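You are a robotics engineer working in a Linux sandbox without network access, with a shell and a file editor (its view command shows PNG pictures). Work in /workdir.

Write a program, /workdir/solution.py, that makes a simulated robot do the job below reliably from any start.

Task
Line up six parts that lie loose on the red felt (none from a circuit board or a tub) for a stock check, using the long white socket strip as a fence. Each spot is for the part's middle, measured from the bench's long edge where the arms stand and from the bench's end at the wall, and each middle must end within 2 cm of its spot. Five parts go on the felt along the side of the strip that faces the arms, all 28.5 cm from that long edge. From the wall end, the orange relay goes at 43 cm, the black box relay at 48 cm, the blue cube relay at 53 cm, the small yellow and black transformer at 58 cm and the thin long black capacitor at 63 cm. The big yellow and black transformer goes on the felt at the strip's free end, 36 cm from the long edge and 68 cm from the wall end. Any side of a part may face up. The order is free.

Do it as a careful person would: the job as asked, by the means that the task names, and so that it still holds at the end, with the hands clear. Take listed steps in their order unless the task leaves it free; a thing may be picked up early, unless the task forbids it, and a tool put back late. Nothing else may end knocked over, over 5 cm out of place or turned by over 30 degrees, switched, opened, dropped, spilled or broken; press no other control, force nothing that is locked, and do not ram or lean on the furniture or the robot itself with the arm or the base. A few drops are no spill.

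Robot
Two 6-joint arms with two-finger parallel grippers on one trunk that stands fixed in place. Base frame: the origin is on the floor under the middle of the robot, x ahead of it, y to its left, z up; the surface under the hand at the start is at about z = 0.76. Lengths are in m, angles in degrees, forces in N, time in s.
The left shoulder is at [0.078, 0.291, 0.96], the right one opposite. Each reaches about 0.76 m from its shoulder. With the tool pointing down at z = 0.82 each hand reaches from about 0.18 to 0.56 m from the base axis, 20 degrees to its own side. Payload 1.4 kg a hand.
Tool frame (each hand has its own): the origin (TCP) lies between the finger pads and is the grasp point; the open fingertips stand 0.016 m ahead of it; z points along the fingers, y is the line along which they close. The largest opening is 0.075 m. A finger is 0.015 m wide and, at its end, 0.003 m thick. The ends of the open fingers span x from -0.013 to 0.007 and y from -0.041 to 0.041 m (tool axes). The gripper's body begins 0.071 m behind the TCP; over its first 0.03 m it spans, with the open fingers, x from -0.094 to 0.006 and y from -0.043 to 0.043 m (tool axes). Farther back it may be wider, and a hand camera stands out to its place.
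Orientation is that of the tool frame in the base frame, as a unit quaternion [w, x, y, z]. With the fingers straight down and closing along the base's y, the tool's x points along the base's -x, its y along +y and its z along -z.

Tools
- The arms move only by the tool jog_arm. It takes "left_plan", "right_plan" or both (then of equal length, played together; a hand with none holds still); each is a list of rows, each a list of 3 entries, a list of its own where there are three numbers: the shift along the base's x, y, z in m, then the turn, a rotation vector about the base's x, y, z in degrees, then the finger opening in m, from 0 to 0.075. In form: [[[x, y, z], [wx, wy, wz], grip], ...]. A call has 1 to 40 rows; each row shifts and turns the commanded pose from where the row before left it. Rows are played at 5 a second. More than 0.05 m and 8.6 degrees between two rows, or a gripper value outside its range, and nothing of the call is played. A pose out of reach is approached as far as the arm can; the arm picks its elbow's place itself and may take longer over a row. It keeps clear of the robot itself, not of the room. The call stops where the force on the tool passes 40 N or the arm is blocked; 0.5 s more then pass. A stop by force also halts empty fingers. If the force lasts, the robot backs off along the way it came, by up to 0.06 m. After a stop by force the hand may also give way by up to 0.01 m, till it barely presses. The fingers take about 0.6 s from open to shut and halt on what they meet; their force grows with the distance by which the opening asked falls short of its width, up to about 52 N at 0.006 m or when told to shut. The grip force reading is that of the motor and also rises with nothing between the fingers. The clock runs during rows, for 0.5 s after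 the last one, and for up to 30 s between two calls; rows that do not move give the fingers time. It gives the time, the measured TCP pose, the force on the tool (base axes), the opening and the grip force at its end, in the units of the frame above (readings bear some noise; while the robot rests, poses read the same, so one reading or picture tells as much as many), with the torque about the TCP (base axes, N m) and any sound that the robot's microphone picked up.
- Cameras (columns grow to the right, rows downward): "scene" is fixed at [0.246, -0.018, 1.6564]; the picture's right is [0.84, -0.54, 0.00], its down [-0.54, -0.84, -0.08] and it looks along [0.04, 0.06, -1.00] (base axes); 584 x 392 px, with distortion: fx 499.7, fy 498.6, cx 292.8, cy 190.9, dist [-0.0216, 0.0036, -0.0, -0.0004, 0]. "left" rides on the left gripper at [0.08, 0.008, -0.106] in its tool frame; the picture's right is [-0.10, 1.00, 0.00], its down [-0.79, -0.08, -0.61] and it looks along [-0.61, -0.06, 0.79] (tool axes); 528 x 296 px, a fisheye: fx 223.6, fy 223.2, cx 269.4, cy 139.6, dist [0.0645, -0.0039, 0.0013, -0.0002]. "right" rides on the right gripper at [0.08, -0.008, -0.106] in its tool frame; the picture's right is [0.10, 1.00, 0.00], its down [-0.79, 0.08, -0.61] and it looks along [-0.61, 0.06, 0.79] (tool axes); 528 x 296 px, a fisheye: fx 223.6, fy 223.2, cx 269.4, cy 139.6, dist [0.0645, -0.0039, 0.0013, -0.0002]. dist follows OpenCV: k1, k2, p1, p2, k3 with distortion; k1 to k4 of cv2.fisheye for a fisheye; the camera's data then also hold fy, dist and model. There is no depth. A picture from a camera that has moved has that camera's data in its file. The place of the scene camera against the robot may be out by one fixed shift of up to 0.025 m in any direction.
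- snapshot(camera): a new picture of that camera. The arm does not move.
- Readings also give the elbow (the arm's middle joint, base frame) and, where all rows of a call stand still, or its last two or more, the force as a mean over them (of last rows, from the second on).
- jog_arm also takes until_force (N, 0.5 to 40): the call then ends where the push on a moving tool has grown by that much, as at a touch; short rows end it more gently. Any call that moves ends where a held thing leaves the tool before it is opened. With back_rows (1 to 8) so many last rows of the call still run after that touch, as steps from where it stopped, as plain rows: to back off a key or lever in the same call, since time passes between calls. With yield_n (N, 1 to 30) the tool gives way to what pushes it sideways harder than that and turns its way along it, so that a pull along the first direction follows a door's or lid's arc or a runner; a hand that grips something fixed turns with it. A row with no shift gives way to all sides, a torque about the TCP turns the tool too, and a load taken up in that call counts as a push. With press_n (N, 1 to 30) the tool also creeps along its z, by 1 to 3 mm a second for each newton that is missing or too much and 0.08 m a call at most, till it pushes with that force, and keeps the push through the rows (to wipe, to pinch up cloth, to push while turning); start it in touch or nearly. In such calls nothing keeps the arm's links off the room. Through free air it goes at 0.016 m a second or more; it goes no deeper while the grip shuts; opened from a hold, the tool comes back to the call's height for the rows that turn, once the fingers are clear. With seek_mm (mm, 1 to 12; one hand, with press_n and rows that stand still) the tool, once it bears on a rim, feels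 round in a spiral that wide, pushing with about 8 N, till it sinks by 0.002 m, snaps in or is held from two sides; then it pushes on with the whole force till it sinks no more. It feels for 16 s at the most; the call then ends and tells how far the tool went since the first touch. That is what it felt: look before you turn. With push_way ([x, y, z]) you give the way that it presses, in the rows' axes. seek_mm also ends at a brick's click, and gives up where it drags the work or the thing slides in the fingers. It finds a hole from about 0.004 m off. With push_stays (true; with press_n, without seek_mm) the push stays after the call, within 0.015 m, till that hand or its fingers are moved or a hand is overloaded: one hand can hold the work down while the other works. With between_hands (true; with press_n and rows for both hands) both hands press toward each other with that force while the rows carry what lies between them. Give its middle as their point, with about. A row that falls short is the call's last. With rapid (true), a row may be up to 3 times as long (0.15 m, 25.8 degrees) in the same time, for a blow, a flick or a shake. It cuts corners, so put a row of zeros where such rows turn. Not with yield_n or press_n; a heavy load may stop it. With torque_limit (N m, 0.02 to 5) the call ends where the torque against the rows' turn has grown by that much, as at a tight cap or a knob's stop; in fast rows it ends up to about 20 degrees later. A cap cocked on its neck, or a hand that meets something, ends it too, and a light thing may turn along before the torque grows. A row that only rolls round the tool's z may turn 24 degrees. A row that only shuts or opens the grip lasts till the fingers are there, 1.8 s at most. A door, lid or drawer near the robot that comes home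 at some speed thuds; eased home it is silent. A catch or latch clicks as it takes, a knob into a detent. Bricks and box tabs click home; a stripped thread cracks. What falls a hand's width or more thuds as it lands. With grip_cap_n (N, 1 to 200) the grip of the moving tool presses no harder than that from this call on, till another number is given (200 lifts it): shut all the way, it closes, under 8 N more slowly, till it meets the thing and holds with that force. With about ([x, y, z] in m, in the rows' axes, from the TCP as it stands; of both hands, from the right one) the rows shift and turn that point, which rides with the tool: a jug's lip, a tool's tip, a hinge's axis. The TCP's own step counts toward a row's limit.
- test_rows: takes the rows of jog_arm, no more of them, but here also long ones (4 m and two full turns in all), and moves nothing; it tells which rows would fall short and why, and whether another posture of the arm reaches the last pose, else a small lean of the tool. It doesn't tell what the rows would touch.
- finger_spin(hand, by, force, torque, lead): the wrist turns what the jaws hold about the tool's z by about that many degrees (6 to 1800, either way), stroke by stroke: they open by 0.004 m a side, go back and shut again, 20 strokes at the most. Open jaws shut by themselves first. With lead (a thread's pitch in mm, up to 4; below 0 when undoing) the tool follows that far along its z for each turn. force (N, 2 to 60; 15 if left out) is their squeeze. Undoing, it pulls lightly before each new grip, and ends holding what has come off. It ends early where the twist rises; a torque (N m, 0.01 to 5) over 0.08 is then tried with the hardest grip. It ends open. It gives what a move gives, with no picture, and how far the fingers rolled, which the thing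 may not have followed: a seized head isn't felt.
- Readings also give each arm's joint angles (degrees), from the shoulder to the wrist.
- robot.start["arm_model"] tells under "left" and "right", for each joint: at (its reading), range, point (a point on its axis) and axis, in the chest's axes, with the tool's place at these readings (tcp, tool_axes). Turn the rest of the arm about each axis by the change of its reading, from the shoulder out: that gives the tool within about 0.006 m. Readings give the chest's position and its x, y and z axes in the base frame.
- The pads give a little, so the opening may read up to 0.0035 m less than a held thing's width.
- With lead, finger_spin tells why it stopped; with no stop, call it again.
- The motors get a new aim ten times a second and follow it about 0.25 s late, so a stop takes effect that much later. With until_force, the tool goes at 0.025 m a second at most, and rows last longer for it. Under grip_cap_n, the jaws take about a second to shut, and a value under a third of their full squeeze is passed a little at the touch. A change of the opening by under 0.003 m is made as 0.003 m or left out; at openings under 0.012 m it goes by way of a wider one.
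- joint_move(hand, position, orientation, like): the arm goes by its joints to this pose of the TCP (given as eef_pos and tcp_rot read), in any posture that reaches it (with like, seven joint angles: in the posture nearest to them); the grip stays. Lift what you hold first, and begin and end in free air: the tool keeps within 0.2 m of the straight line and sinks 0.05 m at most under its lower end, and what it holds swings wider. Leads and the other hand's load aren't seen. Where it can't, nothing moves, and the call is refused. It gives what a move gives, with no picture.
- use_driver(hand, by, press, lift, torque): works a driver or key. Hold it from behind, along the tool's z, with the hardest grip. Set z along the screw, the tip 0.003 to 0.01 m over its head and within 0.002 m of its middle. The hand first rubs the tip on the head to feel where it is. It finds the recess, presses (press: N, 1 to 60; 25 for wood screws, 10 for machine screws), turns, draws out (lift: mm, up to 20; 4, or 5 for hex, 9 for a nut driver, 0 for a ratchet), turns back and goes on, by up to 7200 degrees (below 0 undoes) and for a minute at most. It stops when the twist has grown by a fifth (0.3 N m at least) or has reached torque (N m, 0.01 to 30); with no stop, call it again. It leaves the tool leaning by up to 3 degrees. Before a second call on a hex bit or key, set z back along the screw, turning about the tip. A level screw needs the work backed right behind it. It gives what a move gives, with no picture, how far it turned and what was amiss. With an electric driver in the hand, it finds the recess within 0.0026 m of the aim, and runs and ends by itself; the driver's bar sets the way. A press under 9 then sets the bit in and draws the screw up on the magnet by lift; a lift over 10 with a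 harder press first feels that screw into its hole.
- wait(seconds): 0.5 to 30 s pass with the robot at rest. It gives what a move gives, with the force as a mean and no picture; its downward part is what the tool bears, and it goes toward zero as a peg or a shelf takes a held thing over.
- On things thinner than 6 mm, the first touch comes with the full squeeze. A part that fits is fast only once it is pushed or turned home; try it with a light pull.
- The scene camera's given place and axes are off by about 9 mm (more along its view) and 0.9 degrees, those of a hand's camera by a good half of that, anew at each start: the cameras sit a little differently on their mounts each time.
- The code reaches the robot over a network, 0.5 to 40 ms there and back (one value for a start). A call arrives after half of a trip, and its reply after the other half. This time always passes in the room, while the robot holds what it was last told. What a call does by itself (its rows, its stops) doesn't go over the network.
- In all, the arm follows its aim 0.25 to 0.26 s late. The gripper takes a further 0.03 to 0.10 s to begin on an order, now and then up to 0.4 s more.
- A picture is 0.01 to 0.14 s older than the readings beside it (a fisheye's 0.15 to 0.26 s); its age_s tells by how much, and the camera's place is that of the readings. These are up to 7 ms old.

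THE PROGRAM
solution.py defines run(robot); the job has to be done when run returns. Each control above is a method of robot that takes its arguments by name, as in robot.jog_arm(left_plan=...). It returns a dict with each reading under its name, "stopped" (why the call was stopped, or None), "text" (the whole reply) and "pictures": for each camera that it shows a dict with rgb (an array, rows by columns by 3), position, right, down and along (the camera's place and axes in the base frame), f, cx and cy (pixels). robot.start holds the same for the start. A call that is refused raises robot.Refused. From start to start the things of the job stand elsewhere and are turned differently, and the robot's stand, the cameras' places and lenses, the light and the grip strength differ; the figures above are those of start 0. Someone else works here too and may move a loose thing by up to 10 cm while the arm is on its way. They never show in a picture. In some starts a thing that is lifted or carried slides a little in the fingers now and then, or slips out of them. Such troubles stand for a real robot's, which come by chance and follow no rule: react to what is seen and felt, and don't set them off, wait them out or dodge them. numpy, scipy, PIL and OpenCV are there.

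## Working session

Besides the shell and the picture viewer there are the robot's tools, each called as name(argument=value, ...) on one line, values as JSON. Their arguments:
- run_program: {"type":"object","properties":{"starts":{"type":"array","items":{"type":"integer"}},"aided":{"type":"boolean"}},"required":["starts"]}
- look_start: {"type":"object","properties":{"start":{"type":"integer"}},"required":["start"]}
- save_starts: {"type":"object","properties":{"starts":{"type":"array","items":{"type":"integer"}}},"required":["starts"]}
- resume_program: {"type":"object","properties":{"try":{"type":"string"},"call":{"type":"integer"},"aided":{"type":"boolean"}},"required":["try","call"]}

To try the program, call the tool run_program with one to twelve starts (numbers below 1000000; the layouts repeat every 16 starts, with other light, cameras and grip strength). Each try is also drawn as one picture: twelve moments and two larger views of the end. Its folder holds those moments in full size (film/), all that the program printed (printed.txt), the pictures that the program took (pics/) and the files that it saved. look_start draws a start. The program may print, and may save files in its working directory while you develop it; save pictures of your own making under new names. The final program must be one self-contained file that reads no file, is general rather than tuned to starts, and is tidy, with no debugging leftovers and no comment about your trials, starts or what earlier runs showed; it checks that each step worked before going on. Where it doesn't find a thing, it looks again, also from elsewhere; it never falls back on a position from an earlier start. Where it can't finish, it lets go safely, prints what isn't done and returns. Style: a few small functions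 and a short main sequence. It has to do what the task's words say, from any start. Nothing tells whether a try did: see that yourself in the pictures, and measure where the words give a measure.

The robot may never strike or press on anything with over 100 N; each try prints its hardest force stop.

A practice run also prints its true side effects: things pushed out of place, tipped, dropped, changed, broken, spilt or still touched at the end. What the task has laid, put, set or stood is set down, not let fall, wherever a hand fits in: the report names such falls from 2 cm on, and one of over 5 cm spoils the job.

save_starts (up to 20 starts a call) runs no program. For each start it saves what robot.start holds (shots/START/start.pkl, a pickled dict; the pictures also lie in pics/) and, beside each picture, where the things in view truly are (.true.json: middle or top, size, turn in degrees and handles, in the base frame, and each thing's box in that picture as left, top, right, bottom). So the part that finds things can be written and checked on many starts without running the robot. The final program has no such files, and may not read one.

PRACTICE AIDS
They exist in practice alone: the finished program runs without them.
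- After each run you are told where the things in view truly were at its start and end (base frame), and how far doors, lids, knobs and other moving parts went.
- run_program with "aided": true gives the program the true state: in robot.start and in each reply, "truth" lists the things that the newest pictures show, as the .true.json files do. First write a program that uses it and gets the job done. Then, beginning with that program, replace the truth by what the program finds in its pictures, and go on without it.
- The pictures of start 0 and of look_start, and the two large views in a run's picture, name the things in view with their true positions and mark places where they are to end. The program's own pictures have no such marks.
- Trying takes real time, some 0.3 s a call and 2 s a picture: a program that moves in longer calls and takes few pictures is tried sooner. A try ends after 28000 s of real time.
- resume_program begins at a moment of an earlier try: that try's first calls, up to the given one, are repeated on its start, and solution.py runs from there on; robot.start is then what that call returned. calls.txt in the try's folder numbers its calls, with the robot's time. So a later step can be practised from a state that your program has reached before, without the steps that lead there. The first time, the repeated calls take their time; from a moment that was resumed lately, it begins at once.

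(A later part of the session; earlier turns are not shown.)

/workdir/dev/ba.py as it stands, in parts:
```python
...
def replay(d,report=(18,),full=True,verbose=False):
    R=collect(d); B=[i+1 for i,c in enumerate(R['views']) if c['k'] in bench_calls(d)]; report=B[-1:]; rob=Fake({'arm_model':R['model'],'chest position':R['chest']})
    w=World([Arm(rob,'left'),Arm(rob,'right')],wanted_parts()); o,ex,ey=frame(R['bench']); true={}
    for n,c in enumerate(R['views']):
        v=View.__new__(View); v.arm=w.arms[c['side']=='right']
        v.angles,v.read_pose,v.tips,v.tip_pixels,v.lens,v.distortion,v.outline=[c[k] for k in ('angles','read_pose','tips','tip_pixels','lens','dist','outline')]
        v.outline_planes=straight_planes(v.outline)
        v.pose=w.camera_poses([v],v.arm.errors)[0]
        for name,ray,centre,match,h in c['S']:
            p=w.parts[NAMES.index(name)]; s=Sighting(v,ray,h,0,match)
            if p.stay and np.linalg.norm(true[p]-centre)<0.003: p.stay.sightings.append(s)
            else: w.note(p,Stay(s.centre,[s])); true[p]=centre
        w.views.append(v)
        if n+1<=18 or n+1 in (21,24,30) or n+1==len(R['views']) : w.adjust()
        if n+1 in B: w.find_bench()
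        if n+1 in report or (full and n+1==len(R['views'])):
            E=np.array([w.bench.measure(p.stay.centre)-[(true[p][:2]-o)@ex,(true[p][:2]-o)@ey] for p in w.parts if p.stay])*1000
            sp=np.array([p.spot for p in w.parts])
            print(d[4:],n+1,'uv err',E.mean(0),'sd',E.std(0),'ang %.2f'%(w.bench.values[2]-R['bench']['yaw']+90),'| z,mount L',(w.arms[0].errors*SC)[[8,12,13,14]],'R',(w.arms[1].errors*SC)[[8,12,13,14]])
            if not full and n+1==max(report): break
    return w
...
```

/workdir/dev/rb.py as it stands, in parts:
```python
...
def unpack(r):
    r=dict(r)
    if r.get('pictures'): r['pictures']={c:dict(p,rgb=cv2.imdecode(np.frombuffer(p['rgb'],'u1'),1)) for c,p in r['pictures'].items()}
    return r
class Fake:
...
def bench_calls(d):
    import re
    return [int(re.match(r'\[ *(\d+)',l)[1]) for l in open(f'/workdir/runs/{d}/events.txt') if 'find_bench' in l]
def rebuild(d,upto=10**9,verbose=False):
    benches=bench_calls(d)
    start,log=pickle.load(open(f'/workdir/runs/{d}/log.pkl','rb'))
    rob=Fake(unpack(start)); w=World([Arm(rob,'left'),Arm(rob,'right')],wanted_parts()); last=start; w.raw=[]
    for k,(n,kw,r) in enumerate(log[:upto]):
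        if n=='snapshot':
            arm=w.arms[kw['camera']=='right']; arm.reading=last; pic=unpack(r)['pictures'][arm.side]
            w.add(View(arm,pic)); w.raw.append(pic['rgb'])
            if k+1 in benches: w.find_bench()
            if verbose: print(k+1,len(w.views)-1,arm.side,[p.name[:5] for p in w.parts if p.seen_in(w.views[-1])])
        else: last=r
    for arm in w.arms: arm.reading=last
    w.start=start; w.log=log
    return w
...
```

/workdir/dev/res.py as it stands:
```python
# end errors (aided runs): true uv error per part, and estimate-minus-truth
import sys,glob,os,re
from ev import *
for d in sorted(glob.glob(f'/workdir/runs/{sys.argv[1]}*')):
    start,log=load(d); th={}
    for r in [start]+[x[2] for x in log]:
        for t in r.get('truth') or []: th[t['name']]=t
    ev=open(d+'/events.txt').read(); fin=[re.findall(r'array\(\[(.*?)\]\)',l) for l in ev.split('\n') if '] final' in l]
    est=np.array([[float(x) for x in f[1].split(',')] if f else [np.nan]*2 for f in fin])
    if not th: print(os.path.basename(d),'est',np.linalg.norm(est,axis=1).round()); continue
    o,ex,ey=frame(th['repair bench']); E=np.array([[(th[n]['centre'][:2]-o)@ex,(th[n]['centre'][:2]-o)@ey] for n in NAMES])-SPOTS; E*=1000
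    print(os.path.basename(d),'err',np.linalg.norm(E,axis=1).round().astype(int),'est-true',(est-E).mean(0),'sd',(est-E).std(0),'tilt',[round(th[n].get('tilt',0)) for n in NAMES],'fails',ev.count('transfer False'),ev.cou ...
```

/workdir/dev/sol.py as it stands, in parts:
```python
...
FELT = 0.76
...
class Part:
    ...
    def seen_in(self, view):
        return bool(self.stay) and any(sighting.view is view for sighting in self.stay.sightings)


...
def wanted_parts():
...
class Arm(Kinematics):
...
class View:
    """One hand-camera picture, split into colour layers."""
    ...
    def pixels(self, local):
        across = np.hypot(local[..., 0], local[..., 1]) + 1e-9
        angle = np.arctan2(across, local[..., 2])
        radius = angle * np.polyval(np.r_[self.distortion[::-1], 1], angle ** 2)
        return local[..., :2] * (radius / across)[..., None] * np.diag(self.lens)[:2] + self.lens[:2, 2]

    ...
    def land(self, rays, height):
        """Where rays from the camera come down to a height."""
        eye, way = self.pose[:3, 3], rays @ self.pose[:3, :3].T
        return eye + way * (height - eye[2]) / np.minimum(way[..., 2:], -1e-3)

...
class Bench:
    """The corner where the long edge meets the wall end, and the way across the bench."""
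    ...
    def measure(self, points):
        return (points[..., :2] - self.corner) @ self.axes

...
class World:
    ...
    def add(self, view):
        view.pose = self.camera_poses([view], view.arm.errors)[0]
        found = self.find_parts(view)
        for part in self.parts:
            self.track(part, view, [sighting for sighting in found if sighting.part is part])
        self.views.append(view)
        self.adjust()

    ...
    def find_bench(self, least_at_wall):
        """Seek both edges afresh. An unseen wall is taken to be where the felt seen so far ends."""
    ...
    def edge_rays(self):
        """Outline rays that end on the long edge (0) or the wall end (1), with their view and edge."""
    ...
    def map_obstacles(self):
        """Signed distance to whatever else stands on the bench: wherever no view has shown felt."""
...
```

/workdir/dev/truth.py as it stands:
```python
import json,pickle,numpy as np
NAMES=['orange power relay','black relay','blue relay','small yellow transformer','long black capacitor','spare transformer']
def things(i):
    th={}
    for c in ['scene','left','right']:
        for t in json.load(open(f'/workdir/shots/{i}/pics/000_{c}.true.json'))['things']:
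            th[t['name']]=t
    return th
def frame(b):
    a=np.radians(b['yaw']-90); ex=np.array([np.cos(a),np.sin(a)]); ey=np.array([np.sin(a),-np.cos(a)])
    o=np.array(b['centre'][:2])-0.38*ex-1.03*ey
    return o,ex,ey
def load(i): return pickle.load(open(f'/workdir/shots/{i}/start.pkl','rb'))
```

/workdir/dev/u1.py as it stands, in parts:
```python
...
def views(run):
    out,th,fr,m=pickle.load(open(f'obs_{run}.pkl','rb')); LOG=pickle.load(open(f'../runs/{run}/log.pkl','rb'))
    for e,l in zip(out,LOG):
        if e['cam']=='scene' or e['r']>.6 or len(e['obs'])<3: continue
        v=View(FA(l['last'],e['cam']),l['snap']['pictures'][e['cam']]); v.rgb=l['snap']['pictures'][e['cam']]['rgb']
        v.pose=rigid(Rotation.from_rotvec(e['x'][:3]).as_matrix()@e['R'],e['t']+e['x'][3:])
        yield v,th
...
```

run_program(starts=[2008,56,55,61,57,62], aided=true)

```text
start 2008: the program ran to its end; ended at 615 s after 254 calls; force stops 0; side effects: none; picture: runs/017_start2008/film.png
truly, at the start (base frame, m): orange power relay middle [0.203, 0.203, 0.77], turned 146.0 degrees; repair bench middle [0.785, 0.092, 0.745], turned 135.0 degrees; blue relay middle [0.267, 0.206, 0.767], turned 65.0 degrees; small yellow transformer middle [0.35, 0.269, 0.767], turned 61.0 degrees; black relay middle [0.269, 0.354, 0.767], turned 135.0 degrees; long black capacitor middle [0.339, 0.226, 0.766], turned -135.0 degrees; spare transformer middle [0.491, 0.264, 0.775], turned -87.0 degrees; soldering iron plug middle [0.472, 0.387, 0.804], turned 135.0 degrees; blue disc varistor middle [0.465, 0.063, 0.77], turned 135.0 degrees; yellow box capacitor middle [0.479, 0.083, 0.77], turned 135.0 degrees; brown can capacitor middle [0.489,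 0.048, 0.77], turned 135.0 degrees; yellow taped choke middle [0.505, 0.066, 0.77], turned 135.0 degrees; blue box capacitor middle [0.499, 0.119, 0.77], turned 135.0 degrees; green power supply board middle [0.523, 0.071, 0.769], turned 135.0 degrees; bench mains switch middle [0.282, 0.566, 0.797], turned to -12.0 degrees (shut -12.0, open 12.0); cross screwdriver middle [0.552, -0.156, 0.775], turned 135.0 degrees
truly, at the end (base frame, m): orange power relay middle [0.286, 0.445, 0.77], turned 14.0 degrees; repair bench middle [0.785, 0.092, 0.745], turned 135.0 degrees; blue relay middle [0.351, 0.384, 0.767], turned 60.0 degrees; small yellow transformer middle [0.4, 0.344, 0.767], turned 96.0 degrees; black relay middle [0.33, 0.416, 0.767], turned -134.0 degrees; long black capacitor middle [0.436, 0.31, 0.766], turned -45.0 degrees; spare transformer middle [0.517, 0.326, 0.775], turned -135.0 degrees; soldering iron plug middle [0.472, 0.387, 0.804], turned 135.0 degrees; bench mains switch middle [0.282, 0.566, 0.797], turned to -12.0 degrees (shut -12.0, open 12.0); blue box capacitor middle [0.499, 0.119, 0.77], turned 135.0 degrees; yellow box capacitor middle [0.479, 0.083, 0.77], turned 135.0 degrees; blue disc varistor middle [0.465, 0.063, 0.77], turned 135.0 degrees; cross screwdriver middle [0.552, -0.156, 0.775], turned 135.0 degrees; yellow taped choke middle [0.505, 0.066, 0.77], turned 135.0 degrees; brown can capacitor middle [0.489, 0.048, 0.77], turned 135.0 degrees; green power supply board middle [0.523, 0.071, 0.769], turned 135.0 degrees
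truly, parts that move: bench mains switch turns from -12 (shut) to 12 (open) degrees: -12 at the start, -12 to -12 on the way, -12 at the end; multimeter dial turns from 0 (shut) to 180 (open) degrees: 0 at the start, 0 to 0 on the way, 0 at the end
calls 254 views 43 transfers 9 stops 1 robot 615s real 664s

start 56: the program ran to its end; ended at 825 s after 338 calls; force stops 0; side effects: none; picture: runs/017_start56/film.png
truly, at the start (base frame, m): orange power relay middle [0.203, 0.203, 0.77], turned 146.0 degrees; repair bench middle [0.785, 0.092, 0.745], turned 135.0 degrees; blue relay middle [0.267, 0.206, 0.767], turned 65.0 degrees; small yellow transformer middle [0.35, 0.269, 0.767], turned 61.0 degrees; black relay middle [0.269, 0.354, 0.767], turned 135.0 degrees; long black capacitor middle [0.339, 0.226, 0.766], turned -135.0 degrees; spare transformer middle [0.491, 0.264, 0.775], turned -87.0 degrees; blue disc varistor middle [0.465, 0.063, 0.77], turned 135.0 degrees; brown can capacitor middle [0.489, 0.048, 0.77], turned 135.0 degrees; yellow box capacitor middle [0.479, 0.083, 0.77], turned 135.0 degrees; yellow taped choke middle [0.505, 0.066, 0.77], turned 135.0 degrees; soldering iron plug middle [0.472, 0.387, 0.804], turned 135.0 degrees; blue box capacitor middle [0.499, 0.119, 0.77], turned 135.0 degrees; green power supply board middle [0.523, 0.071, 0.769], turned 135.0 degrees; bench mains switch middle [0.282, 0.566, 0.797], turned to -12.0 degrees (shut -12.0, open 12.0); cross screwdriver middle [0.552, -0.156, 0.775], turned 135.0 degrees
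truly, at the end (base frame, m): orange power relay middle [0.288, 0.447, 0.77], turned 29.0 degrees; repair bench middle [0.785, 0.092, 0.745], turned 135.0 degrees; blue relay middle [0.356, 0.383, 0.767], turned 60.0 degrees; small yellow transformer middle [0.39, 0.347, 0.767], turned 61.0 degrees; black relay middle [0.325, 0.412, 0.767], turned -134.0 degrees; long black capacitor middle [0.426, 0.312, 0.766], turned -45.0 degrees; spare transformer middle [0.517, 0.327, 0.775], turned -126.0 degrees; soldering iron plug middle [0.472, 0.387, 0.804], turned 135.0 degrees; bench mains switch middle [0.282, 0.566, 0.797], turned to -12.0 degrees (shut -12.0, open 12.0); blue box capacitor middle [0.499, 0.119, 0.77], turned 135.0 degrees; yellow box capacitor middle [0.479, 0.083, 0.77], turned 135.0 degrees; blue disc varistor middle [0.465, 0.063, 0.77], turned 135.0 degrees; cross screwdriver middle [0.552, -0.156, 0.775], turned 135.0 degrees; yellow taped choke middle [0.505, 0.066, 0.77], turned 135.0 degrees; brown can capacitor middle [0.489, 0.048, 0.77], turned 135.0 degrees; green power supply board middle [0.523, 0.071, 0.769], turned 135.0 degrees
truly, parts that move: bench mains switch turns from -12 (shut) to 12 (open) degrees: -12 at the start, -12 to -12 on the way, -12 at the end; multimeter dial turns from 0 (shut) to 180 (open) degrees: 0 at the start, 0 to 0 on the way, 0 at the end
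calls 338 views 57 transfers 12 stops 0 robot 825s real 827s

start 55: the program ran to its end; ended at 514 s after 211 calls; force stops 0; side effects: none; picture: runs/017_start55/film.png
truly, at the start (base frame, m): orange power relay middle [0.573, -0.083, 0.77], turned -25.0 degrees; repair bench middle [0.304, -0.714, 0.745], turned 45.0 degrees; blue relay middle [0.448, -0.107, 0.767], turned 174.0 degrees; small yellow transformer middle [0.57, -0.243, 0.767], turned 67.0 degrees; black relay middle [0.566, -0.198, 0.767], turned 45.0 degrees; long black capacitor middle [0.438, -0.269, 0.766], turned 135.0 degrees; spare transformer middle [0.407, -0.32, 0.775], turned 12.0 degrees; blue box capacitor middle [0.332, -0.428, 0.77], turned 45.0 degrees; yellow box capacitor middle [0.296, -0.409, 0.77], turned 45.0 degrees; yellow taped choke middle [0.279, -0.434, 0.77], turned 45.0 degrees; green power supply board middle [0.283, -0.453, 0.769], turned 45.0 degrees; brown can capacitor middle [0.26, -0.419, 0.77], turned 45.0 degrees; blue disc varistor middle [0.275, -0.394, 0.77], turned 45.0 degrees; solder wire reel middle [0.397, -0.591, 0.774], turned 25.0 degrees; black flux brush middle [0.241, -0.635, 0.764], turned 48.0 degrees; soldering iron plug middle [0.6, -0.402, 0.804], turned 45.0 degrees
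truly, at the end (base frame, m): orange power relay middle [0.656, -0.219, 0.77], turned -135.0 degrees; repair bench middle [0.304, -0.714, 0.745], turned 45.0 degrees; blue relay middle [0.59, -0.292, 0.767], turned 46.0 degrees; small yellow transformer middle [0.553, -0.329, 0.767], turned 45.0 degrees; black relay middle [0.628, -0.257, 0.767], turned 45.0 degrees; long black capacitor middle [0.52, -0.365, 0.766], turned 45.0 degrees; spare transformer middle [0.533, -0.456, 0.775], turned 135.0 degrees; blue disc varistor middle [0.275, -0.394, 0.77], turned 45.0 degrees; yellow box capacitor middle [0.296, -0.409, 0.77], turned 45.0 degrees; brown can capacitor middle [0.26, -0.419, 0.77], turned 45.0 degrees; yellow taped choke middle [0.279, -0.434, 0.77], turned 45.0 degrees; blue box capacitor middle [0.332, -0.428, 0.77], turned 45.0 degrees; bottom second parts cabinet drawer middle [0.446, 0.486, 0.949], slid to 0.0 (shut 0.0, open 0.125); green power supply board middle [0.283, -0.453, 0.769], turned 45.0 degrees; bottom third parts cabinet drawer middle [0.514, 0.417, 0.949], slid to 0.0 (shut 0.0, open 0.125); third third parts cabinet drawer middle [0.514, 0.417, 1.022], slid to 0.0 (shut 0.0, open 0.125)
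truly, parts that move: bottom third parts cabinet drawer slides from 0 (shut) to 125 (open) mm: 0 at the start, 0 to 0 on the way, 0 at the end; third third parts cabinet drawer slides from 0 (shut) to 125 (open) mm: 0 at the start, 0 to 0 on the way, 0 at the end; bottom right parts cabinet drawer slides from 0 (shut) to 125 (open) mm: 0 at the start, 0 to 0 on the way, 0 at the end; third right parts cabinet drawer slides from 0 (shut) to 125 (open) mm: 0 at the start, 0 to 0 on the way, 0 at the end; second right parts cabinet drawer slides from 0 (shut) to 125 (open) mm: 0 at the start, 0 to 0 on the way, 0 at the end; second second parts cabinet drawer slides from 0 (shut) to 125 (open) mm: 0 at the start, 0 to 0 on the way, 0 at the end; bottom second parts cabinet drawer slides from 0 (shut) to 125 (open) mm: 0 at the start, 0 to 0 on the way, 0 at the end; bench mains switch turns from -12 (shut) to 12 (open) degrees: -12 at the start, -12 to -12 on the way, -12 at the end
calls 211 views 40 transfers 6 stops 0 robot 514s real 516s

start 61: the program ran to its end; ended at 540 s after 225 calls; force stops 0; side effects: none; picture: runs/017_start61/film.png
truly, at the start (base frame, m): orange power relay middle [0.374, 0.06, 0.77], turned 32.0 degrees; repair bench middle [0.127, -0.608, 0.745], turned 45.0 degrees; blue relay middle [0.318, -0.095, 0.767], turned -111.0 degrees; small yellow transformer middle [0.339, -0.184, 0.767], turned -86.0 degrees; black relay middle [0.389, -0.092, 0.767], turned 45.0 degrees; long black capacitor middle [0.262, -0.163, 0.766], turned 135.0 degrees; spare transformer middle [0.269, -0.231, 0.775], turned -167.0 degrees; soldering iron plug middle [0.423, -0.296, 0.804], turned 45.0 degrees; solder wire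 reel middle [0.22, -0.485, 0.774], turned 25.0 degrees; insulating tape middle [0.318, -0.601, 0.769], turned 45.0 degrees; blue box capacitor middle [0.155, -0.322, 0.77], turned 45.0 degrees; green power supply board middle [0.106, -0.347, 0.769], turned 45.0 degrees; soldering iron cord middle [0.392, -0.654, 0.767]; brass wool middle [0.201, -0.626, 0.781], slid to -0.0 (shut 0.0, open 0.014); brass wool tip cleaner middle [0.201, -0.626, 0.775], turned 45.0 degrees; penlight battery middle [0.552, -0.594, 0.767], turned 53.0 degrees
truly, at the end (base frame, m): orange power relay middle [0.487, -0.123, 0.77], turned 46.0 degrees; repair bench middle [0.127, -0.608, 0.745], turned 45.0 degrees; blue relay middle [0.413, -0.187, 0.767], turned -134.0 degrees; small yellow transformer middle [0.383, -0.219, 0.767], turned -135.0 degrees; black relay middle [0.445, -0.147, 0.767], turned 30.0 degrees; long black capacitor middle [0.343, -0.255, 0.766], turned -165.0 degrees; spare transformer middle [0.36, -0.349, 0.775], turned 135.0 degrees; soldering iron plug middle [0.423, -0.296, 0.804], turned 45.0 degrees; bottom right parts cabinet drawer middle [0.406, 0.455, 0.949], slid to 0.0 (shut 0.0, open 0.125); blue box capacitor middle [0.155, -0.322, 0.77], turned 45.0 degrees; green power supply board middle [0.106, -0.347, 0.769], turned 45.0 degrees; solder wire reel middle [0.22, -0.485, 0.774], turned 25.0 degrees; insulating tape middle [0.318, -0.601, 0.769], turned 45.0 degrees; black flux brush middle [0.064, -0.528, 0.764], turned 48.0 degrees; brass wool middle [0.201, -0.626, 0.781], slid to -0.0 (shut 0.0, open 0.014); brass wool tip cleaner middle [0.201, -0.626, 0.775], turned 45.0 degrees
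truly, parts that move: brass wool slides from 0 (shut) to 14 (open) mm: -0 at the start, -0 to -0 on the way, -0 at the end; bench mains switch turns from -12 (shut) to 12 (open) degrees: -12 at the start, -12 to -12 on the way, -12 at the end; multimeter dial turns from 0 (shut) to 180 (open) degrees: 0 at the start, 0 to 0 on the way, 0 at the end; second right parts cabinet drawer slides from 0 (shut) to 125 (open) mm: 0 at the start, 0 to 0 on the way, 0 at the end; top right parts cabinet drawer slides from 0 (shut) to 125 (open) mm: 0 at the start, 0 to 0 on the way, 0 at the end; second third parts cabinet drawer slides from 0 (shut) to 125 (open) mm: 0 at the start, 0 to 0 on the way, 0 at the end; bottom second parts cabinet drawer slides from 0 (shut) to 125 (open) mm: 0 at the start, 0 to 0 on the way, 0 at the end; third second parts cabinet drawer slides from 0 (shut) to 125 (open) mm: 0 at the start, 0 to 0 on the way, 0 at the end
calls 225 views 42 transfers 7 stops 0 robot 540s real 553s

start 57: the program ran to its end; ended at 477 s after 189 calls; force stops 0; side effects: none; picture: runs/017_start57/film.png
truly, at the start (base frame, m): orange power relay middle [0.256, 0.258, 0.77], turned -151.0 degrees; repair bench middle [0.62, -0.34, 0.745], turned 90.0 degrees; blue relay middle [0.402, 0.183, 0.767], turned -3.0 degrees; small yellow transformer middle [0.45, 0.176, 0.767], turned -142.0 degrees; black relay middle [0.44, 0.21, 0.767], turned 90.0 degrees; long black capacitor middle [0.4, 0.07, 0.766], turned -180.0 degrees; spare transformer middle [0.433, 0.002, 0.775], turned -104.0 degrees; yellow box capacitor middle [0.398, -0.13, 0.77], turned 90.0 degrees; brown can capacitor middle [0.38, -0.162, 0.77], turned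 90.0 degrees; yellow taped choke middle [0.404, -0.16, 0.77], turned 90.0 degrees; blue box capacitor middle [0.437, -0.118, 0.77], turned 90.0 degrees; green power supply board middle [0.42, -0.17, 0.769], turned 90.0 degrees; bench mains switch middle [0.6, 0.351, 0.797], turned to -12.0 degrees (shut -12.0, open 12.0); cross screwdriver middle [0.28, -0.35, 0.775], turned 90.0 degrees; soldering iron plug middle [0.608, 0.09, 0.804], turned 90.0 degrees; solder wire reel middle [0.598, -0.187, 0.774], turned 70.0 degrees
truly, at the end (base frame, m): orange power relay middle [0.522, 0.26, 0.77], turned -89.0 degrees; repair bench middle [0.62, -0.34, 0.745], turned 90.0 degrees; blue relay middle [0.525, 0.162, 0.767], turned 0.0 degrees; small yellow transformer middle [0.526, 0.111, 0.767], turned -90.0 degrees; black relay middle [0.524, 0.211, 0.767], turned -165.0 degrees; long black capacitor middle [0.521, 0.064, 0.766], turned -90.0 degrees; spare transformer middle [0.598, 0.007, 0.775], turned -29.0 degrees; cross screwdriver middle [0.28, -0.35, 0.775], turned 90.0 degrees; brown can capacitor middle [0.38, -0.162, 0.77], turned 90.0 degrees; yellow taped choke middle [0.404, -0.16, 0.77], turned 90.0 degrees; blue disc varistor middle [0.373, -0.134, 0.77], turned 90.0 degrees; green power supply board middle [0.42, -0.17, 0.769], turned 90.0 degrees; yellow box capacitor middle [0.398, -0.13, 0.77], turned 90.0 degrees; blue box capacitor middle [0.437, -0.118, 0.77], turned 90.0 degrees; black flux brush middle [0.519, -0.328, 0.764], turned 93.0 degrees; bench mains switch middle [0.6, 0.351, 0.797], turned to -12.0 degrees (shut -12.0, open 12.0)
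truly, parts that move: bench mains switch turns from -12 (shut) to 12 (open) degrees: -12 at the start, -12 to -12 on the way, -12 at the end; bottom right parts cabinet drawer slides from 0 (shut) to 125 (open) mm: 0 at the start, 0 to 0 on the way, 0 at the end; top right parts cabinet drawer slides from 0 (shut) to 125 (open) mm: 0 at the start, 0 to 0 on the way, 0 at the end; multimeter dial turns from 0 (shut) to 180 (open) degrees: 0 at the start, 0 to 0 on the way, 0 at the end; brass wool slides from 0 (shut) to 14 (open) mm: -0 at the start, -0 to -0 on the way, -0 at the end; third right parts cabinet drawer slides from 0 (shut) to 125 (open) mm: 0 at the start, 0 to 0 on the way, 0 at the end
calls 189 views 34 transfers 6 stops 0 robot 477s real 498s

start 62: the program ran to its end; ended at 476 s after 188 calls; force stops 0; side effects: none; picture: runs/017_start62/film.png
truly, at the start (base frame, m): orange power relay middle [0.263, 0.159, 0.77], turned -39.0 degrees; repair bench middle [0.52, -0.39, 0.745], turned 90.0 degrees; blue relay middle [0.219, 0.079, 0.767], turned -64.0 degrees; small yellow transformer middle [0.35, 0.091, 0.767], turned -37.0 degrees; black relay middle [0.34, 0.16, 0.767], turned 90.0 degrees; long black capacitor middle [0.3, 0.02, 0.766], turned -180.0 degrees; spare transformer middle [0.321, -0.068, 0.775], turned 162.0 degrees; yellow box capacitor middle [0.298, -0.18, 0.77], turned 90.0 degrees; blue disc varistor middle [0.273, -0.184, 0.77], turned 90.0 degrees; blue box capacitor middle [0.337, -0.168, 0.77], turned 90.0 degrees; brown can capacitor middle [0.28, -0.212, 0.77], turned 90.0 degrees; yellow taped choke middle [0.304, -0.21, 0.77], turned 90.0 degrees; green power supply board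 middle [0.32, -0.22, 0.769], turned 90.0 degrees; soldering iron plug middle [0.508, 0.04, 0.804], turned 90.0 degrees; bench mains switch middle [0.5, 0.301, 0.797], turned to -12.0 degrees (shut -12.0, open 12.0); solder wire reel middle [0.498, -0.237, 0.774], turned 70.0 degrees
truly, at the end (base frame, m): orange power relay middle [0.424, 0.209, 0.77], turned -91.0 degrees; repair bench middle [0.52, -0.39, 0.745], turned 90.0 degrees; blue relay middle [0.42, 0.108, 0.767], turned 135.0 degrees; small yellow transformer middle [0.423, 0.059, 0.767], turned -90.0 degrees; black relay middle [0.427, 0.158, 0.767], turned 90.0 degrees; long black capacitor middle [0.423, 0.008, 0.766], turned -91.0 degrees; spare transformer middle [0.498, -0.043, 0.775], turned -180.0 degrees; brown can capacitor middle [0.28, -0.212, 0.77], turned 90.0 degrees; yellow taped choke middle [0.304, -0.21, 0.77], turned 90.0 degrees; green power supply board middle [0.32, -0.22, 0.769], turned 90.0 degrees; blue disc varistor middle [0.273, -0.184, 0.77], turned 90.0 degrees; yellow box capacitor middle [0.298, -0.18, 0.77], turned 90.0 degrees; cross screwdriver middle [0.18, -0.4, 0.775], turned 90.0 degrees; blue box capacitor middle [0.337, -0.168, 0.77], turned 90.0 degrees; black flux brush middle [0.42, -0.378, 0.764], turned 93.0 degrees; bench mains switch middle [0.5, 0.301, 0.797], turned to -12.0 degrees (shut -12.0, open 12.0)
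truly, parts that move: bench mains switch turns from -12 (shut) to 12 (open) degrees: -12 at the start, -12 to -12 on the way, -12 at the end; multimeter dial turns from 0 (shut) to 180 (open) degrees: 0 at the start, 0 to 0 on the way, 0 at the end; second right parts cabinet drawer slides from 0 (shut) to 125 (open) mm: 0 at the start, 0 to 0 on the way, 0 at the end
calls 188 views 34 transfers 6 stops 0 robot 476s real 494s
```

```bash
cd /workdir/dev; export OMP_NUM_THREADS=1; python res.py 017; grep -h find_bench ../runs/017_*/events.txt; cat ev.py; grep -E "handle|transfer|lower|STOP|count_parts|line_up_on" ../runs/017_start56/events.txt | cut -c1-190 | grep -v "lower left\|lower right\|lower True"
```

```text
017_start2008 err [ 9  3 14  1  3  6] est-true [ 3.3 11.3] sd [0.8 1.4] tilt [0, 0, 0, 0, 90, 0] fails 1 0 0
017_start55 err [6 2 1 2 1 6] est-true [ 1.5 -2.9] sd [1.4 0.6] tilt [0, 0, 0, 0, 90, 0] fails 0 0 0
017_start56 err [ 6  4  9 10 10  7] est-true [ 2.4 10.8] sd [0.6 0.7] tilt [0, 0, 0, 0, 90, 0] fails 0 1 0
017_start57 err [3 1 2 1 6 4] est-true [0.7 4.6] sd [0.7 1.3] tilt [0, 0, 0, 0, 90, 0] fails 0 0 0
017_start61 err [7 6 0 6 3 3] est-true [0.  3.5] sd [1.8 0.6] tilt [0, 0, 0, 0, 90, 0] fails 1 0 0
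017_start62 err [1 3 5 2 3 4] est-true [1.1 2.8] sd [1.1 0.7] tilt [0, 0, 0, 0, 90, 0] fails 0 0 0
[ 21 t  42.1]   * find_bench [-0.19   0.537 44.226]
[ 25 t  50.8]   * find_bench [-0.199  0.557 43.594]
[ 28 t  56.2]   * find_bench [-0.192  0.56  43.076]
[ 65 t 143.0]   * find_bench [-0.206  0.56  44.272]
[ 20 t  42.5]   * find_bench [  0.75    0.284 -44.119]
[ 24 t  53.5]   * find_bench [  0.767   0.288 -45.02 ]
[ 27 t  58.8]   * find_bench [  0.774   0.288 -45.631]
[ 64 t 135.9]   * find_bench [  0.767   0.29  -44.845]
[ 20 t  41.3]   * find_bench [-0.199  0.532 45.453]
[ 24 t  49.8]   * find_bench [-0.205  0.562 43.907]
[ 27 t  55.1]   * find_bench [-0.204  0.563 43.977]
[ 64 t 138.5]   * find_bench [-0.193  0.553 43.927]
[ 20 t  43.6]   * find_bench [0.234 0.686 0.275]
[ 24 t  52.8]   * find_bench [0.236 0.683 0.093]
[ 27 t  58.6]   * find_bench [0.237 0.683 0.004]
[ 64 t 140.2]   * find_bench [ 0.242  0.687 -0.177]
[ 21 t  44.7]   * find_bench [  0.59    0.375 -45.577]
[ 25 t  56.1]   * find_bench [  0.596   0.384 -45.124]
[ 28 t  61.2]   * find_bench [  0.594   0.376 -45.731]
[ 65 t 138.2]   * find_bench [  0.585   0.381 -45.016]
[ 20 t  42.9]   * find_bench [ 0.15   0.647 -1.047]
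[ 24 t  52.2]   * find_bench [ 0.142  0.647 -0.343]
[ 27 t  58.1]   * find_bench [ 0.145  0.641 -0.478]
[ 64 t 140.2]   * find_bench [ 0.137  0.645 -0.21 ]
import pickle,sys,numpy as np,glob,re
from truth import NAMES,frame
np.set_printoptions(precision=1,suppress=True,linewidth=200)
SPOTS=np.array([(.285,.43),(.285,.48),(.285,.53),(.285,.58),(.285,.63),(.36,.68)])
def load(d): return pickle.load(open(f'{d}/log.pkl','rb'))
def track(d):
    start,log=load(d); last={}
    for k,(n,kw,r) in enumerate([('s',{},start)]+log):
        t=r.get('truth')
        if isinstance(t,dict): t=t.get('things')
        for th in t or []:
            if th['name'] in NAMES:
                v=np.r_[np.array(th['centre'])*1000,th['yaw'],th.get('tilt',0)]
                if th['name'] not in last or np.abs(v-last[th['name']]).max()>0.6:
                    yield k,th['name'],v,n
                    last[th['name']]=v
if __name__=='__main__':
    for k,n,v,c in track('/workdir/runs/'+sys.argv[1]):
        if len(sys.argv)<3 or sys.argv[2] in n: print(k,c,n,v)
[ 64 t 138.5] handle  <big transformer left cost 0.1 pick [485, 263, 789] [-5, 20, 0] place [535, 313, 789] [0, 20, 0] w 35> plan_to_spot
[ 64 t 138.5]   line_up_on  <big transformer left cost 0.1 pick [485, 263, 789] [-5, 20, 0] place [535, 313, 789] [0, 20, 0] w 35> plan_to_spot
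[ 68 t 157.7]   -> line_up_on <big transformer left cost 0.0 pick [489, 262, 789] [0, 20, 0] place [533, 314, 789] [0, 20, 0] w 35>
[ 68 t 157.7]   transfer  <big transformer left cost 0.0 pick [489, 262, 789] [0, 20, 0] place [533, 314, 789] [0, 20, 0] w 35>
[ 80 t 187.4]   -> transfer True
[ 84 t 191.8] -> handle None
[ 84 t 191.8] handle  <small transformer left cost 1.5 pick [346, 266, 780] [35, 35, 0] place [409, 331, 780] [45, 35, 0] w 15> plan_to_spot
[ 84 t 191.8]   line_up_on  <small transformer left cost 1.5 pick [346, 266, 780] [35, 35, 0] place [409, 331, 780] [45, 35, 0] w 15> plan_to_spot
[ 87 t 202.8]   -> line_up_on <small transformer left cost 1.3 pick [347, 267, 780] [35, 35, 0] place [407, 333, 780] [45, 35, 0] w 15>
[ 87 t 202.8]   transfer  <small transformer left cost 1.3 pick [347, 267, 780] [35, 35, 0] place [407, 333, 780] [45, 35, 0] w 15>
[ 99 t 233.2]   -> transfer True
[103 t 238.1] -> handle None
[103 t 238.1] handle  <blue relay left cost 2.3 pick [265, 205, 780] [60, 20, 0] place [372, 371, 781] [45, 25, 0] w 14> plan_to_spot
[103 t 238.1]   line_up_on  <blue relay left cost 2.3 pick [265, 205, 780] [60, 20, 0] place [372, 371, 781] [45, 25, 0] w 14> plan_to_spot
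[106 t 250.7]   -> line_up_on <blue relay left cost 2.7 pick [265, 205, 780] [65, 20, 0] place [372, 371, 781] [45, 25, 0] w 16>
[106 t 250.7]   transfer  <blue relay left cost 2.7 pick [265, 205, 780] [65, 20, 0] place [372, 371, 781] [45, 25, 0] w 16>
[118 t 284.9]   -> transfer True
[122 t 289.5] -> handle None
[122 t 289.5] handle  <black relay left cost 2.5 pick [269, 353, 780] [50, 15, 0] place [337, 408, 781] [45, 20, 0] w 14> plan_to_spot
[122 t 289.5]   line_up_on  <black relay left cost 2.5 pick [269, 353, 780] [50, 15, 0] place [337, 408, 781] [45, 20, 0] w 14> plan_to_spot
[137 t 322.3]   -> line_up_on None
[137 t 322.3] -> handle None
[137 t 322.3] handle  <capacitor left cost 1.7 pick [337, 230, 780] [-45, 20, 0] place [439, 303, 780] [45, 20, 0] w 13> plan_to_spot
[137 t 322.3]   line_up_on  <capacitor left cost 1.7 pick [337, 230, 780] [-45, 20, 0] place [439, 303, 780] [45, 20, 0] w 13> plan_to_spot
[140 t 337.5]   -> line_up_on <capacitor left cost 1.2 pick [336, 231, 780] [-45, 20, 0] place [439, 304, 780] [45, 20, 0] w 13>
[140 t 337.5]   transfer  <capacitor left cost 1.2 pick [336, 231, 780] [-45, 20, 0] place [439, 304, 780] [45, 20, 0] w 13>
[152 t 370.9]   -> transfer True
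[156 t 376.2] -> handle None
[156 t 376.2] handle  <black relay left cost 3.1 pick [268, 359, 780] [-55, 20, 0] place [333, 412, 780] [45, 20, 0] w 18> plan_to_spot
[156 t 376.2]   line_up_on  <black relay left cost 3.1 pick [268, 359, 780] [-55, 20, 0] place [333, 412, 780] [45, 20, 0] w 18> plan_to_spot
[159 t 389.0]   -> line_up_on <black relay left cost 2.4 pick [267, 360, 780] [-55, 20, 0] place [332, 413, 780] [45, 20, 0] w 18>
[159 t 389.0]   transfer  <black relay left cost 2.4 pick [267, 360, 780] [-55, 20, 0] place [332, 413, 780] [45, 20, 0] w 18>
[171 t 424.2]   -> transfer True
[175 t 428.7] -> handle None
[175 t 428.7] handle  <big transformer left cost 3.5 pick [535, 314, 789] [0, 20, 0] place [525, 326, 789] [-30, 20, 0] w 35> plan_to_spot
[175 t 428.7]   line_up_on  <big transformer left cost 3.5 pick [535, 314, 789] [0, 20, 0] place [525, 326, 789] [-30, 20, 0] w 35> plan_to_spot
[178 t 438.7]   -> line_up_on <big transformer left cost 3.2 pick [535, 313, 789] [0, 20, 0] place [525, 326, 789] [-30, 20, 0] w 35>
[178 t 438.7]   transfer  <big transformer left cost 3.2 pick [535, 313, 789] [0, 20, 0] place [525, 326, 789] [-30, 20, 0] w 35>
[190 t 468.6]   -> transfer True
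[194 t 473.1] -> handle None
[194 t 473.1] handle  <orange relay left cost 11.3 pick [204, 207, 782] [40, -20, 0] place [291, 446, 782] [150, -20, 0] w 34> plan_to_spot
[194 t 473.1]   line_up_on  <orange relay left cost 11.3 pick [204, 207, 782] [40, -20, 0] place [291, 446, 782] [150, -20, 0] w 34> plan_to_spot
[197 t 484.2]   -> line_up_on <orange relay left cost 10.3 pick [204, 206, 783] [40, -25, 0] place [291, 445, 785] [-90, -30, 0] w 34>
[197 t 484.2]   transfer  <orange relay left cost 10.3 pick [204, 206, 783] [40, -25, 0] place [291, 445, 785] [-90, -30, 0] w 34>
[209 t 520.3]   -> transfer True
[213 t 524.7] -> handle None
[213 t 524.7] handle  <blue relay left cost 7.9 pick [373, 371, 780] [55, 25, 0] place [356, 376, 780] [60, 25, 0] w 14> plan_to_spot
[213 t 524.7]   line_up_on  <blue relay left cost 7.9 pick [373, 371, 780] [55, 25, 0] place [356, 376, 780] [60, 25, 0] w 14> plan_to_spot
[216 t 539.0]   -> line_up_on <blue relay left cost 17.4 pick [375, 374, 780] [50, 30, 0] place [357, 383, 780] [60, 30, 0] w 16>
[216 t 539.0]   transfer  <blue relay left cost 17.4 pick [375, 374, 780] [50, 30, 0] place [357, 383, 780] [60, 30, 0] w 16>
[228 t 570.0]   -> transfer True
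[232 t 574.5] -> handle None
[232 t 574.5] handle  <small transformer left cost 4.0 pick [407, 331, 780] [65, 25, 0] place [392, 348, 780] [60, 25, 0] w 15> plan_to_spot
[232 t 574.5]   line_up_on  <small transformer left cost 4.0 pick [407, 331, 780] [65, 25, 0] place [392, 348, 780] [60, 25, 0] w 15> plan_to_spot
[235 t 582.2]   -> line_up_on <small transformer left cost 4.0 pick [407, 331, 780] [65, 30, 0] place [391, 348, 780] [60, 30, 0] w 15>
[235 t 582.2]   transfer  <small transformer left cost 4.0 pick [407, 331, 780] [65, 30, 0] place [391, 348, 780] [60, 30, 0] w 15>
[247 t 612.0]   -> transfer True
[251 t 616.6] -> handle None
[251 t 616.6] handle  <capacitor left cost 2.0 pick [440, 306, 780] [45, 25, 0] place [426, 314, 780] [45, 25, 0] w 13> plan_to_spot
[251 t 616.6]   line_up_on  <capacitor left cost 2.0 pick [440, 306, 780] [45, 25, 0] place [426, 314, 780] [45, 25, 0] w 13> plan_to_spot
[254 t 623.9]   -> line_up_on <capacitor left cost 1.9 pick [439, 306, 780] [45, 25, 0] place [426, 313, 780] [45, 25, 0] w 13>
[254 t 623.9]   transfer  <capacitor left cost 1.9 pick [439, 306, 780] [45, 25, 0] place [426, 313, 780] [45, 25, 0] w 13>
[266 t 653.9]   -> transfer True
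[270 t 658.3] -> handle None
[270 t 658.3] handle  <black relay left cost 9.4 pick [335, 418, 780] [45, 20, 0] place [326, 416, 780] [45, 20, 0] w 18> plan_to_spot
[270 t 658.3]   line_up_on  <black relay left cost 9.4 pick [335, 418, 780] [45, 20, 0] place [326, 416, 780] [45, 20, 0] w 18> plan_to_spot
[273 t 664.2]   -> line_up_on <black relay left cost 9.4 pick [335, 418, 780] [45, 20, 0] place [325, 417, 780] [45, 20, 0] w 18>
[273 t 664.2]   transfer  <black relay left cost 9.4 pick [335, 418, 780] [45, 20, 0] place [325, 417, 780] [45, 20, 0] w 18>
[286 t 694.6]   -> transfer True
[290 t 699.1] -> handle None
[290 t 699.1] handle  <big transformer left cost 8.9 pick [527, 330, 789] [-45, 20, 0] place [518, 332, 789] [-45, 20, 0] w 41> plan_to_spot
[290 t 699.1]   line_up_on  <big transformer left cost 8.9 pick [527, 330, 789] [-45, 20, 0] place [518, 332, 789] [-45, 20, 0] w 41> plan_to_spot
[293 t 708.7]   -> line_up_on <big transformer left cost 8.3 pick [525, 327, 789] [-45, 20, 0] place [518, 333, 789] [-45, 20, 0] w 41>
[293 t 708.7]   transfer  <big transformer left cost 8.3 pick [525, 327, 789] [-45, 20, 0] place [518, 333, 789] [-45, 20, 0] w 41>
[305 t 738.7]   -> transfer True
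[309 t 743.2] -> handle None
[309 t 743.2] count_parts  0
[337 t 816.5] -> count_parts ()
```

```bash
cd /workdir/dev; export OMP_NUM_THREADS=1; cat > x22.py <<'EOF'
# bench estimate over time + wall rays picture
from rb import *
from truth import things
import sys,re
d=sys.argv[1]; n=int(d.split('start')[1])%16
o,ex,ey=frame(things(n)['repair bench']); B=Bench(*o,np.degrees(np.arctan2(ex[1],ex[0])))
benches=bench_calls(d)
start,log=pickle.load(open(f'/workdir/runs/{d}/log.pkl','rb'))
rob=Fake(unpack(start)); w=World([Arm(rob,'left'),Arm(rob,'right')],wanted_parts()); last=start; w.raw=[]
th={}
for k,(nm,kw,r) in enumerate(log):
    for t in r.get('truth') or []: th[t['name']]=t
    if nm=='snapshot':
        arm=w.arms[kw['camera']=='right']; arm.reading=last; pic=unpack(r)['pictures'][arm.side]
        w.add(View(arm,pic)); w.raw.append(pic['rgb'])
        if k+1 in benches: w.find_bench(0)
        if len(w.views)==20: w.map_obstacles()
        if w.bench:
            rays,rv,re_=w.edge_rays()
            E=[w.bench.measure(p.stay.centre)-B.measure(np.array(th[nn]['centre'])) for p,nn in zip(w.parts,NAMES) if p.seen_in(w.views[-1]) and nn in th]
            print(k+1,len(w.views)-1,arm.side,'wall',(re_==1).sum(),'here',((re_==1)&(rv==len(w.views)-1)).sum(),'long',(re_==0).sum(),'ang %.2f'%(w.bench.values[2]-B.values[2]),'uv err',np.round(np.median(E,0)*1000,1) if E else '')
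    else: last=r
I=[]
for k,(v,rgb) in enumerate(zip(w.views,w.raw)):
    on=(rv==k)&(re_==1)
    if on.sum()<3: continue
    im=rgb[...,::-1].copy()
    for r in rays[on]:
        x,y=v.pixels(r); cv2.circle(im,(int(x),int(y)),1,(0,255,0),-1)
    for r in rays[(rv==k)&(re_==0)]:
        x,y=v.pixels(r); cv2.circle(im,(int(x),int(y)),1,(255,255,0),-1)
    uv=w.bench.measure(v.land(rays[on],FELT))
    cv2.putText(im,f'{k} n{on.sum()} v{np.median(uv[:,1])*1000:.0f}',(5,290),0,0.6,(255,255,255),2); I.append(im)
I=I[:15]; I+=[I[0]*0]*(-len(I)%3)
cv2.imwrite(sys.argv[2] if len(sys.argv)>2 else 't.png',np.vstack([np.hstack(I[k:k+3]) for k in range(0,len(I),3)]))
EOF
python x22.py 017_start56 > a.txt & python x22.py 017_start2008 t2.png > b.txt; wait; cat a.txt; head -30 b.txt
```

```text
20 5 left wall 7 here 7 long 66 ang 0.45 uv err [  4.1 -18.3]
24 6 left wall 16 here 9 long 67 ang -1.09 uv err [ 1.3 -3.7]
27 7 left wall 35 here 19 long 67 ang -1.02 uv err 
30 8 left wall 35 here 0 long 67 ang -1.29 uv err [-2.2 -4.6]
33 9 left wall 35 here 0 long 83 ang -1.69 uv err [ -3.9 -22.7]
36 10 left wall 42 here 7 long 83 ang -1.61 uv err [ -5.7 -18.8]
39 11 left wall 42 here 0 long 97 ang -1.47 uv err [ -3.2 -14.2]
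42 12 left wall 42 here 0 long 119 ang -1.43 uv err [ -3.3 -16.1]
45 13 left wall 62 here 20 long 119 ang -1.41 uv err 
49 14 right wall 62 here 0 long 119 ang -1.30 uv err [ -3.9 -16.8]
52 15 right wall 62 here 0 long 119 ang -1.30 uv err [ -3.7 -16.4]
55 16 right wall 62 here 0 long 119 ang -1.37 uv err [ -3.7 -18.2]
58 17 right wall 62 here 0 long 119 ang -1.14 uv err [ -4.7 -15.2]
61 18 right wall 63 here 1 long 119 ang -1.11 uv err [ -4.1 -17.1]
64 19 right wall 63 here 0 long 119 ang -1.07 uv err [ -4.5 -15.2]
68 20 left wall 63 here 0 long 134 ang -1.04 uv err [ -3.1 -15.5]
84 21 left wall 63 here 0 long 134 ang -1.03 uv err [  1.7 -15.3]
87 22 left wall 67 here 4 long 134 ang -0.85 uv err [ -2.2 -10.8]
103 23 left wall 74 here 7 long 134 ang -0.81 uv err [  1.3 -10.7]
106 24 left wall 74 here 0 long 134 ang -0.75 uv err [-3.4 -9.6]
122 25 left wall 81 here 7 long 134 ang -0.73 uv err [ 0.3 -8.7]
125 26 left wall 90 here 9 long 134 ang -0.73 uv err [-2.2 -6.5]
129 27 left wall 96 here 6 long 134 ang -0.74 uv err [-2.9 -6.3]
133 28 left wall 102 here 6 long 134 ang -0.74 uv err [-2.9 -6.1]
137 29 left wall 108 here 6 long 134 ang -0.75 uv err [-2.8 -6. ]
140 30 left wall 108 here 0 long 155 ang -0.70 uv err [-0.9 -5.3]
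156 31 left wall 112 here 4 long 155 ang -0.67 uv err [ 0.3 -4.5]
159 32 left wall 112 here 0 long 160 ang -0.69 uv err [-3.1 -3.3]
175 33 left wall 121 here 9 long 160 ang -0.68 uv err [-0.1 -2.7]
178 34 left wall 121 here 0 long 160 ang -0.70 uv err [ 1.3 -2.7]
194 35 left wall 121 here 0 long 175 ang -0.72 uv err [ 1.5 -3.3]
197 36 left wall 121 here 0 long 220 ang -0.55 uv err [-2.7  3.5]
213 37 left wall 121 here 0 long 220 ang -0.48 uv err [3.5 4.6]
216 38 left wall 129 here 8 long 220 ang -0.44 uv err [3.4 7.7]
232 39 left wall 140 here 11 long 220 ang -0.43 uv err [3.5 8.5]
235 40 left wall 149 here 9 long 220 ang -0.44 uv err [3.1 8.5]
251 41 left wall 158 here 9 long 220 ang -0.44 uv err [3.2 8.3]
254 42 left wall 162 here 4 long 220 ang -0.45 uv err [2.9 7.5]
270 43 left wall 167 here 5 long 220 ang -0.44 uv err [2.9 7.4]
273 44 left wall 175 here 8 long 220 ang -0.42 uv err [3.2 7.9]
290 45 left wall 183 here 8 long 220 ang -0.41 uv err [3.2 8.9]
293 46 left wall 183 here 0 long 237 ang -0.40 uv err [2.8 9. ]
309 47 left wall 183 here 0 long 256 ang -0.38 uv err [ 4.8 12.3]
312 48 left wall 183 here 0 long 256 ang -0.36 uv err [3.2 9.5]
315 49 left wall 183 here 0 long 271 ang -0.36 uv err [2.9 8.2]
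318 50 left wall 193 here 10 long 271 ang -0.34 uv err [2.8 6.9]
321 51 left wall 193 here 0 long 281 ang -0.35 uv err [2.7 8.6]
324 52 left wall 193 here 0 long 302 ang -0.37 uv err [2.4 7.5]
327 53 left wall 209 here 16 long 302 ang -0.38 uv err [3.2 5.7]
331 54 right wall 209 here 0 long 303 ang -0.29 uv err [10.7 13.1]
334 55 right wall 209 here 0 long 303 ang -0.31 uv err [2.6 9.4]
337 56 right wall 209 here 0 long 303 ang -0.24 uv err [ 2.9 10. ]
21 5 left wall 8 here 8 long 73 ang -0.77 uv err [ -0.6 -25.9]
25 6 left wall 17 here 9 long 73 ang -1.41 uv err [ -1.6 -12.4]
28 7 left wall 36 here 19 long 73 ang -1.92 uv err 
31 8 left wall 36 here 0 long 73 ang -1.69 uv err [ -2.2 -13.5]
34 9 left wall 36 here 0 long 88 ang -1.54 uv err [ -3.8 -12.9]
37 10 left wall 44 here 8 long 88 ang -1.13 uv err [-2.4 -3.9]
40 11 left wall 44 here 0 long 99 ang -0.96 uv err [-2.6  1. ]
43 12 left wall 44 here 0 long 123 ang -0.90 uv err [-2.4 -1.8]
46 13 left wall 65 here 21 long 123 ang -0.89 uv err 
50 14 right wall 65 here 0 long 123 ang -0.81 uv err [-2.6 -1.3]
53 15 right wall 65 here 0 long 123 ang -0.89 uv err [-2.6 -0.9]
56 16 right wall 67 here 2 long 123 ang -0.89 uv err [-2.5 -0.4]
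59 17 right wall 67 here 0 long 123 ang -0.72 uv err [-3.2 -0.6]
62 18 right wall 69 here 2 long 123 ang -0.68 uv err [-2.9 -1.9]
65 19 right wall 69 here 0 long 123 ang -0.73 uv err [-3.2 -1.1]
69 20 left wall 69 here 0 long 137 ang -0.65 uv err [-2.4 -0.7]
85 21 left wall 69 here 0 long 158 ang -0.61 uv err [-0.3  2.8]
88 22 left wall 69 here 0 long 162 ang -0.66 uv err [-2.4  2.1]
104 23 left wall 78 here 9 long 162 ang -0.67 uv err 
107 24 left wall 80 here 2 long 162 ang -0.70 uv err [-0.6  1.8]
123 25 left wall 87 here 7 long 162 ang -0.69 uv err [0.7 1.5]
126 26 left wall 87 here 0 long 162 ang -0.63 uv err [-2.7  1.6]
142 27 left wall 95 here 8 long 162 ang -0.61 uv err [-0.6  1.4]
145 28 left wall 95 here 0 long 183 ang -0.64 uv err [-1.8  2. ]
161 29 left wall 99 here 4 long 183 ang -0.60 uv err [0.3 2.4]
164 30 left wall 99 here 0 long 226 ang -0.41 uv err [-2.3  9.4]
180 31 left wall 99 here 0 long 271 ang -0.28 uv err [-4.   9.6]
183 32 left wall 99 here 0 long 314 ang -0.21 uv err [-3.2  9.6]
199 33 left wall 99 here 0 long 314 ang -0.16 uv err [ 4.5 11.1]
202 34 left wall 99 here 0 long 335 ang -0.16 uv err [ 3.7 11.2]
```

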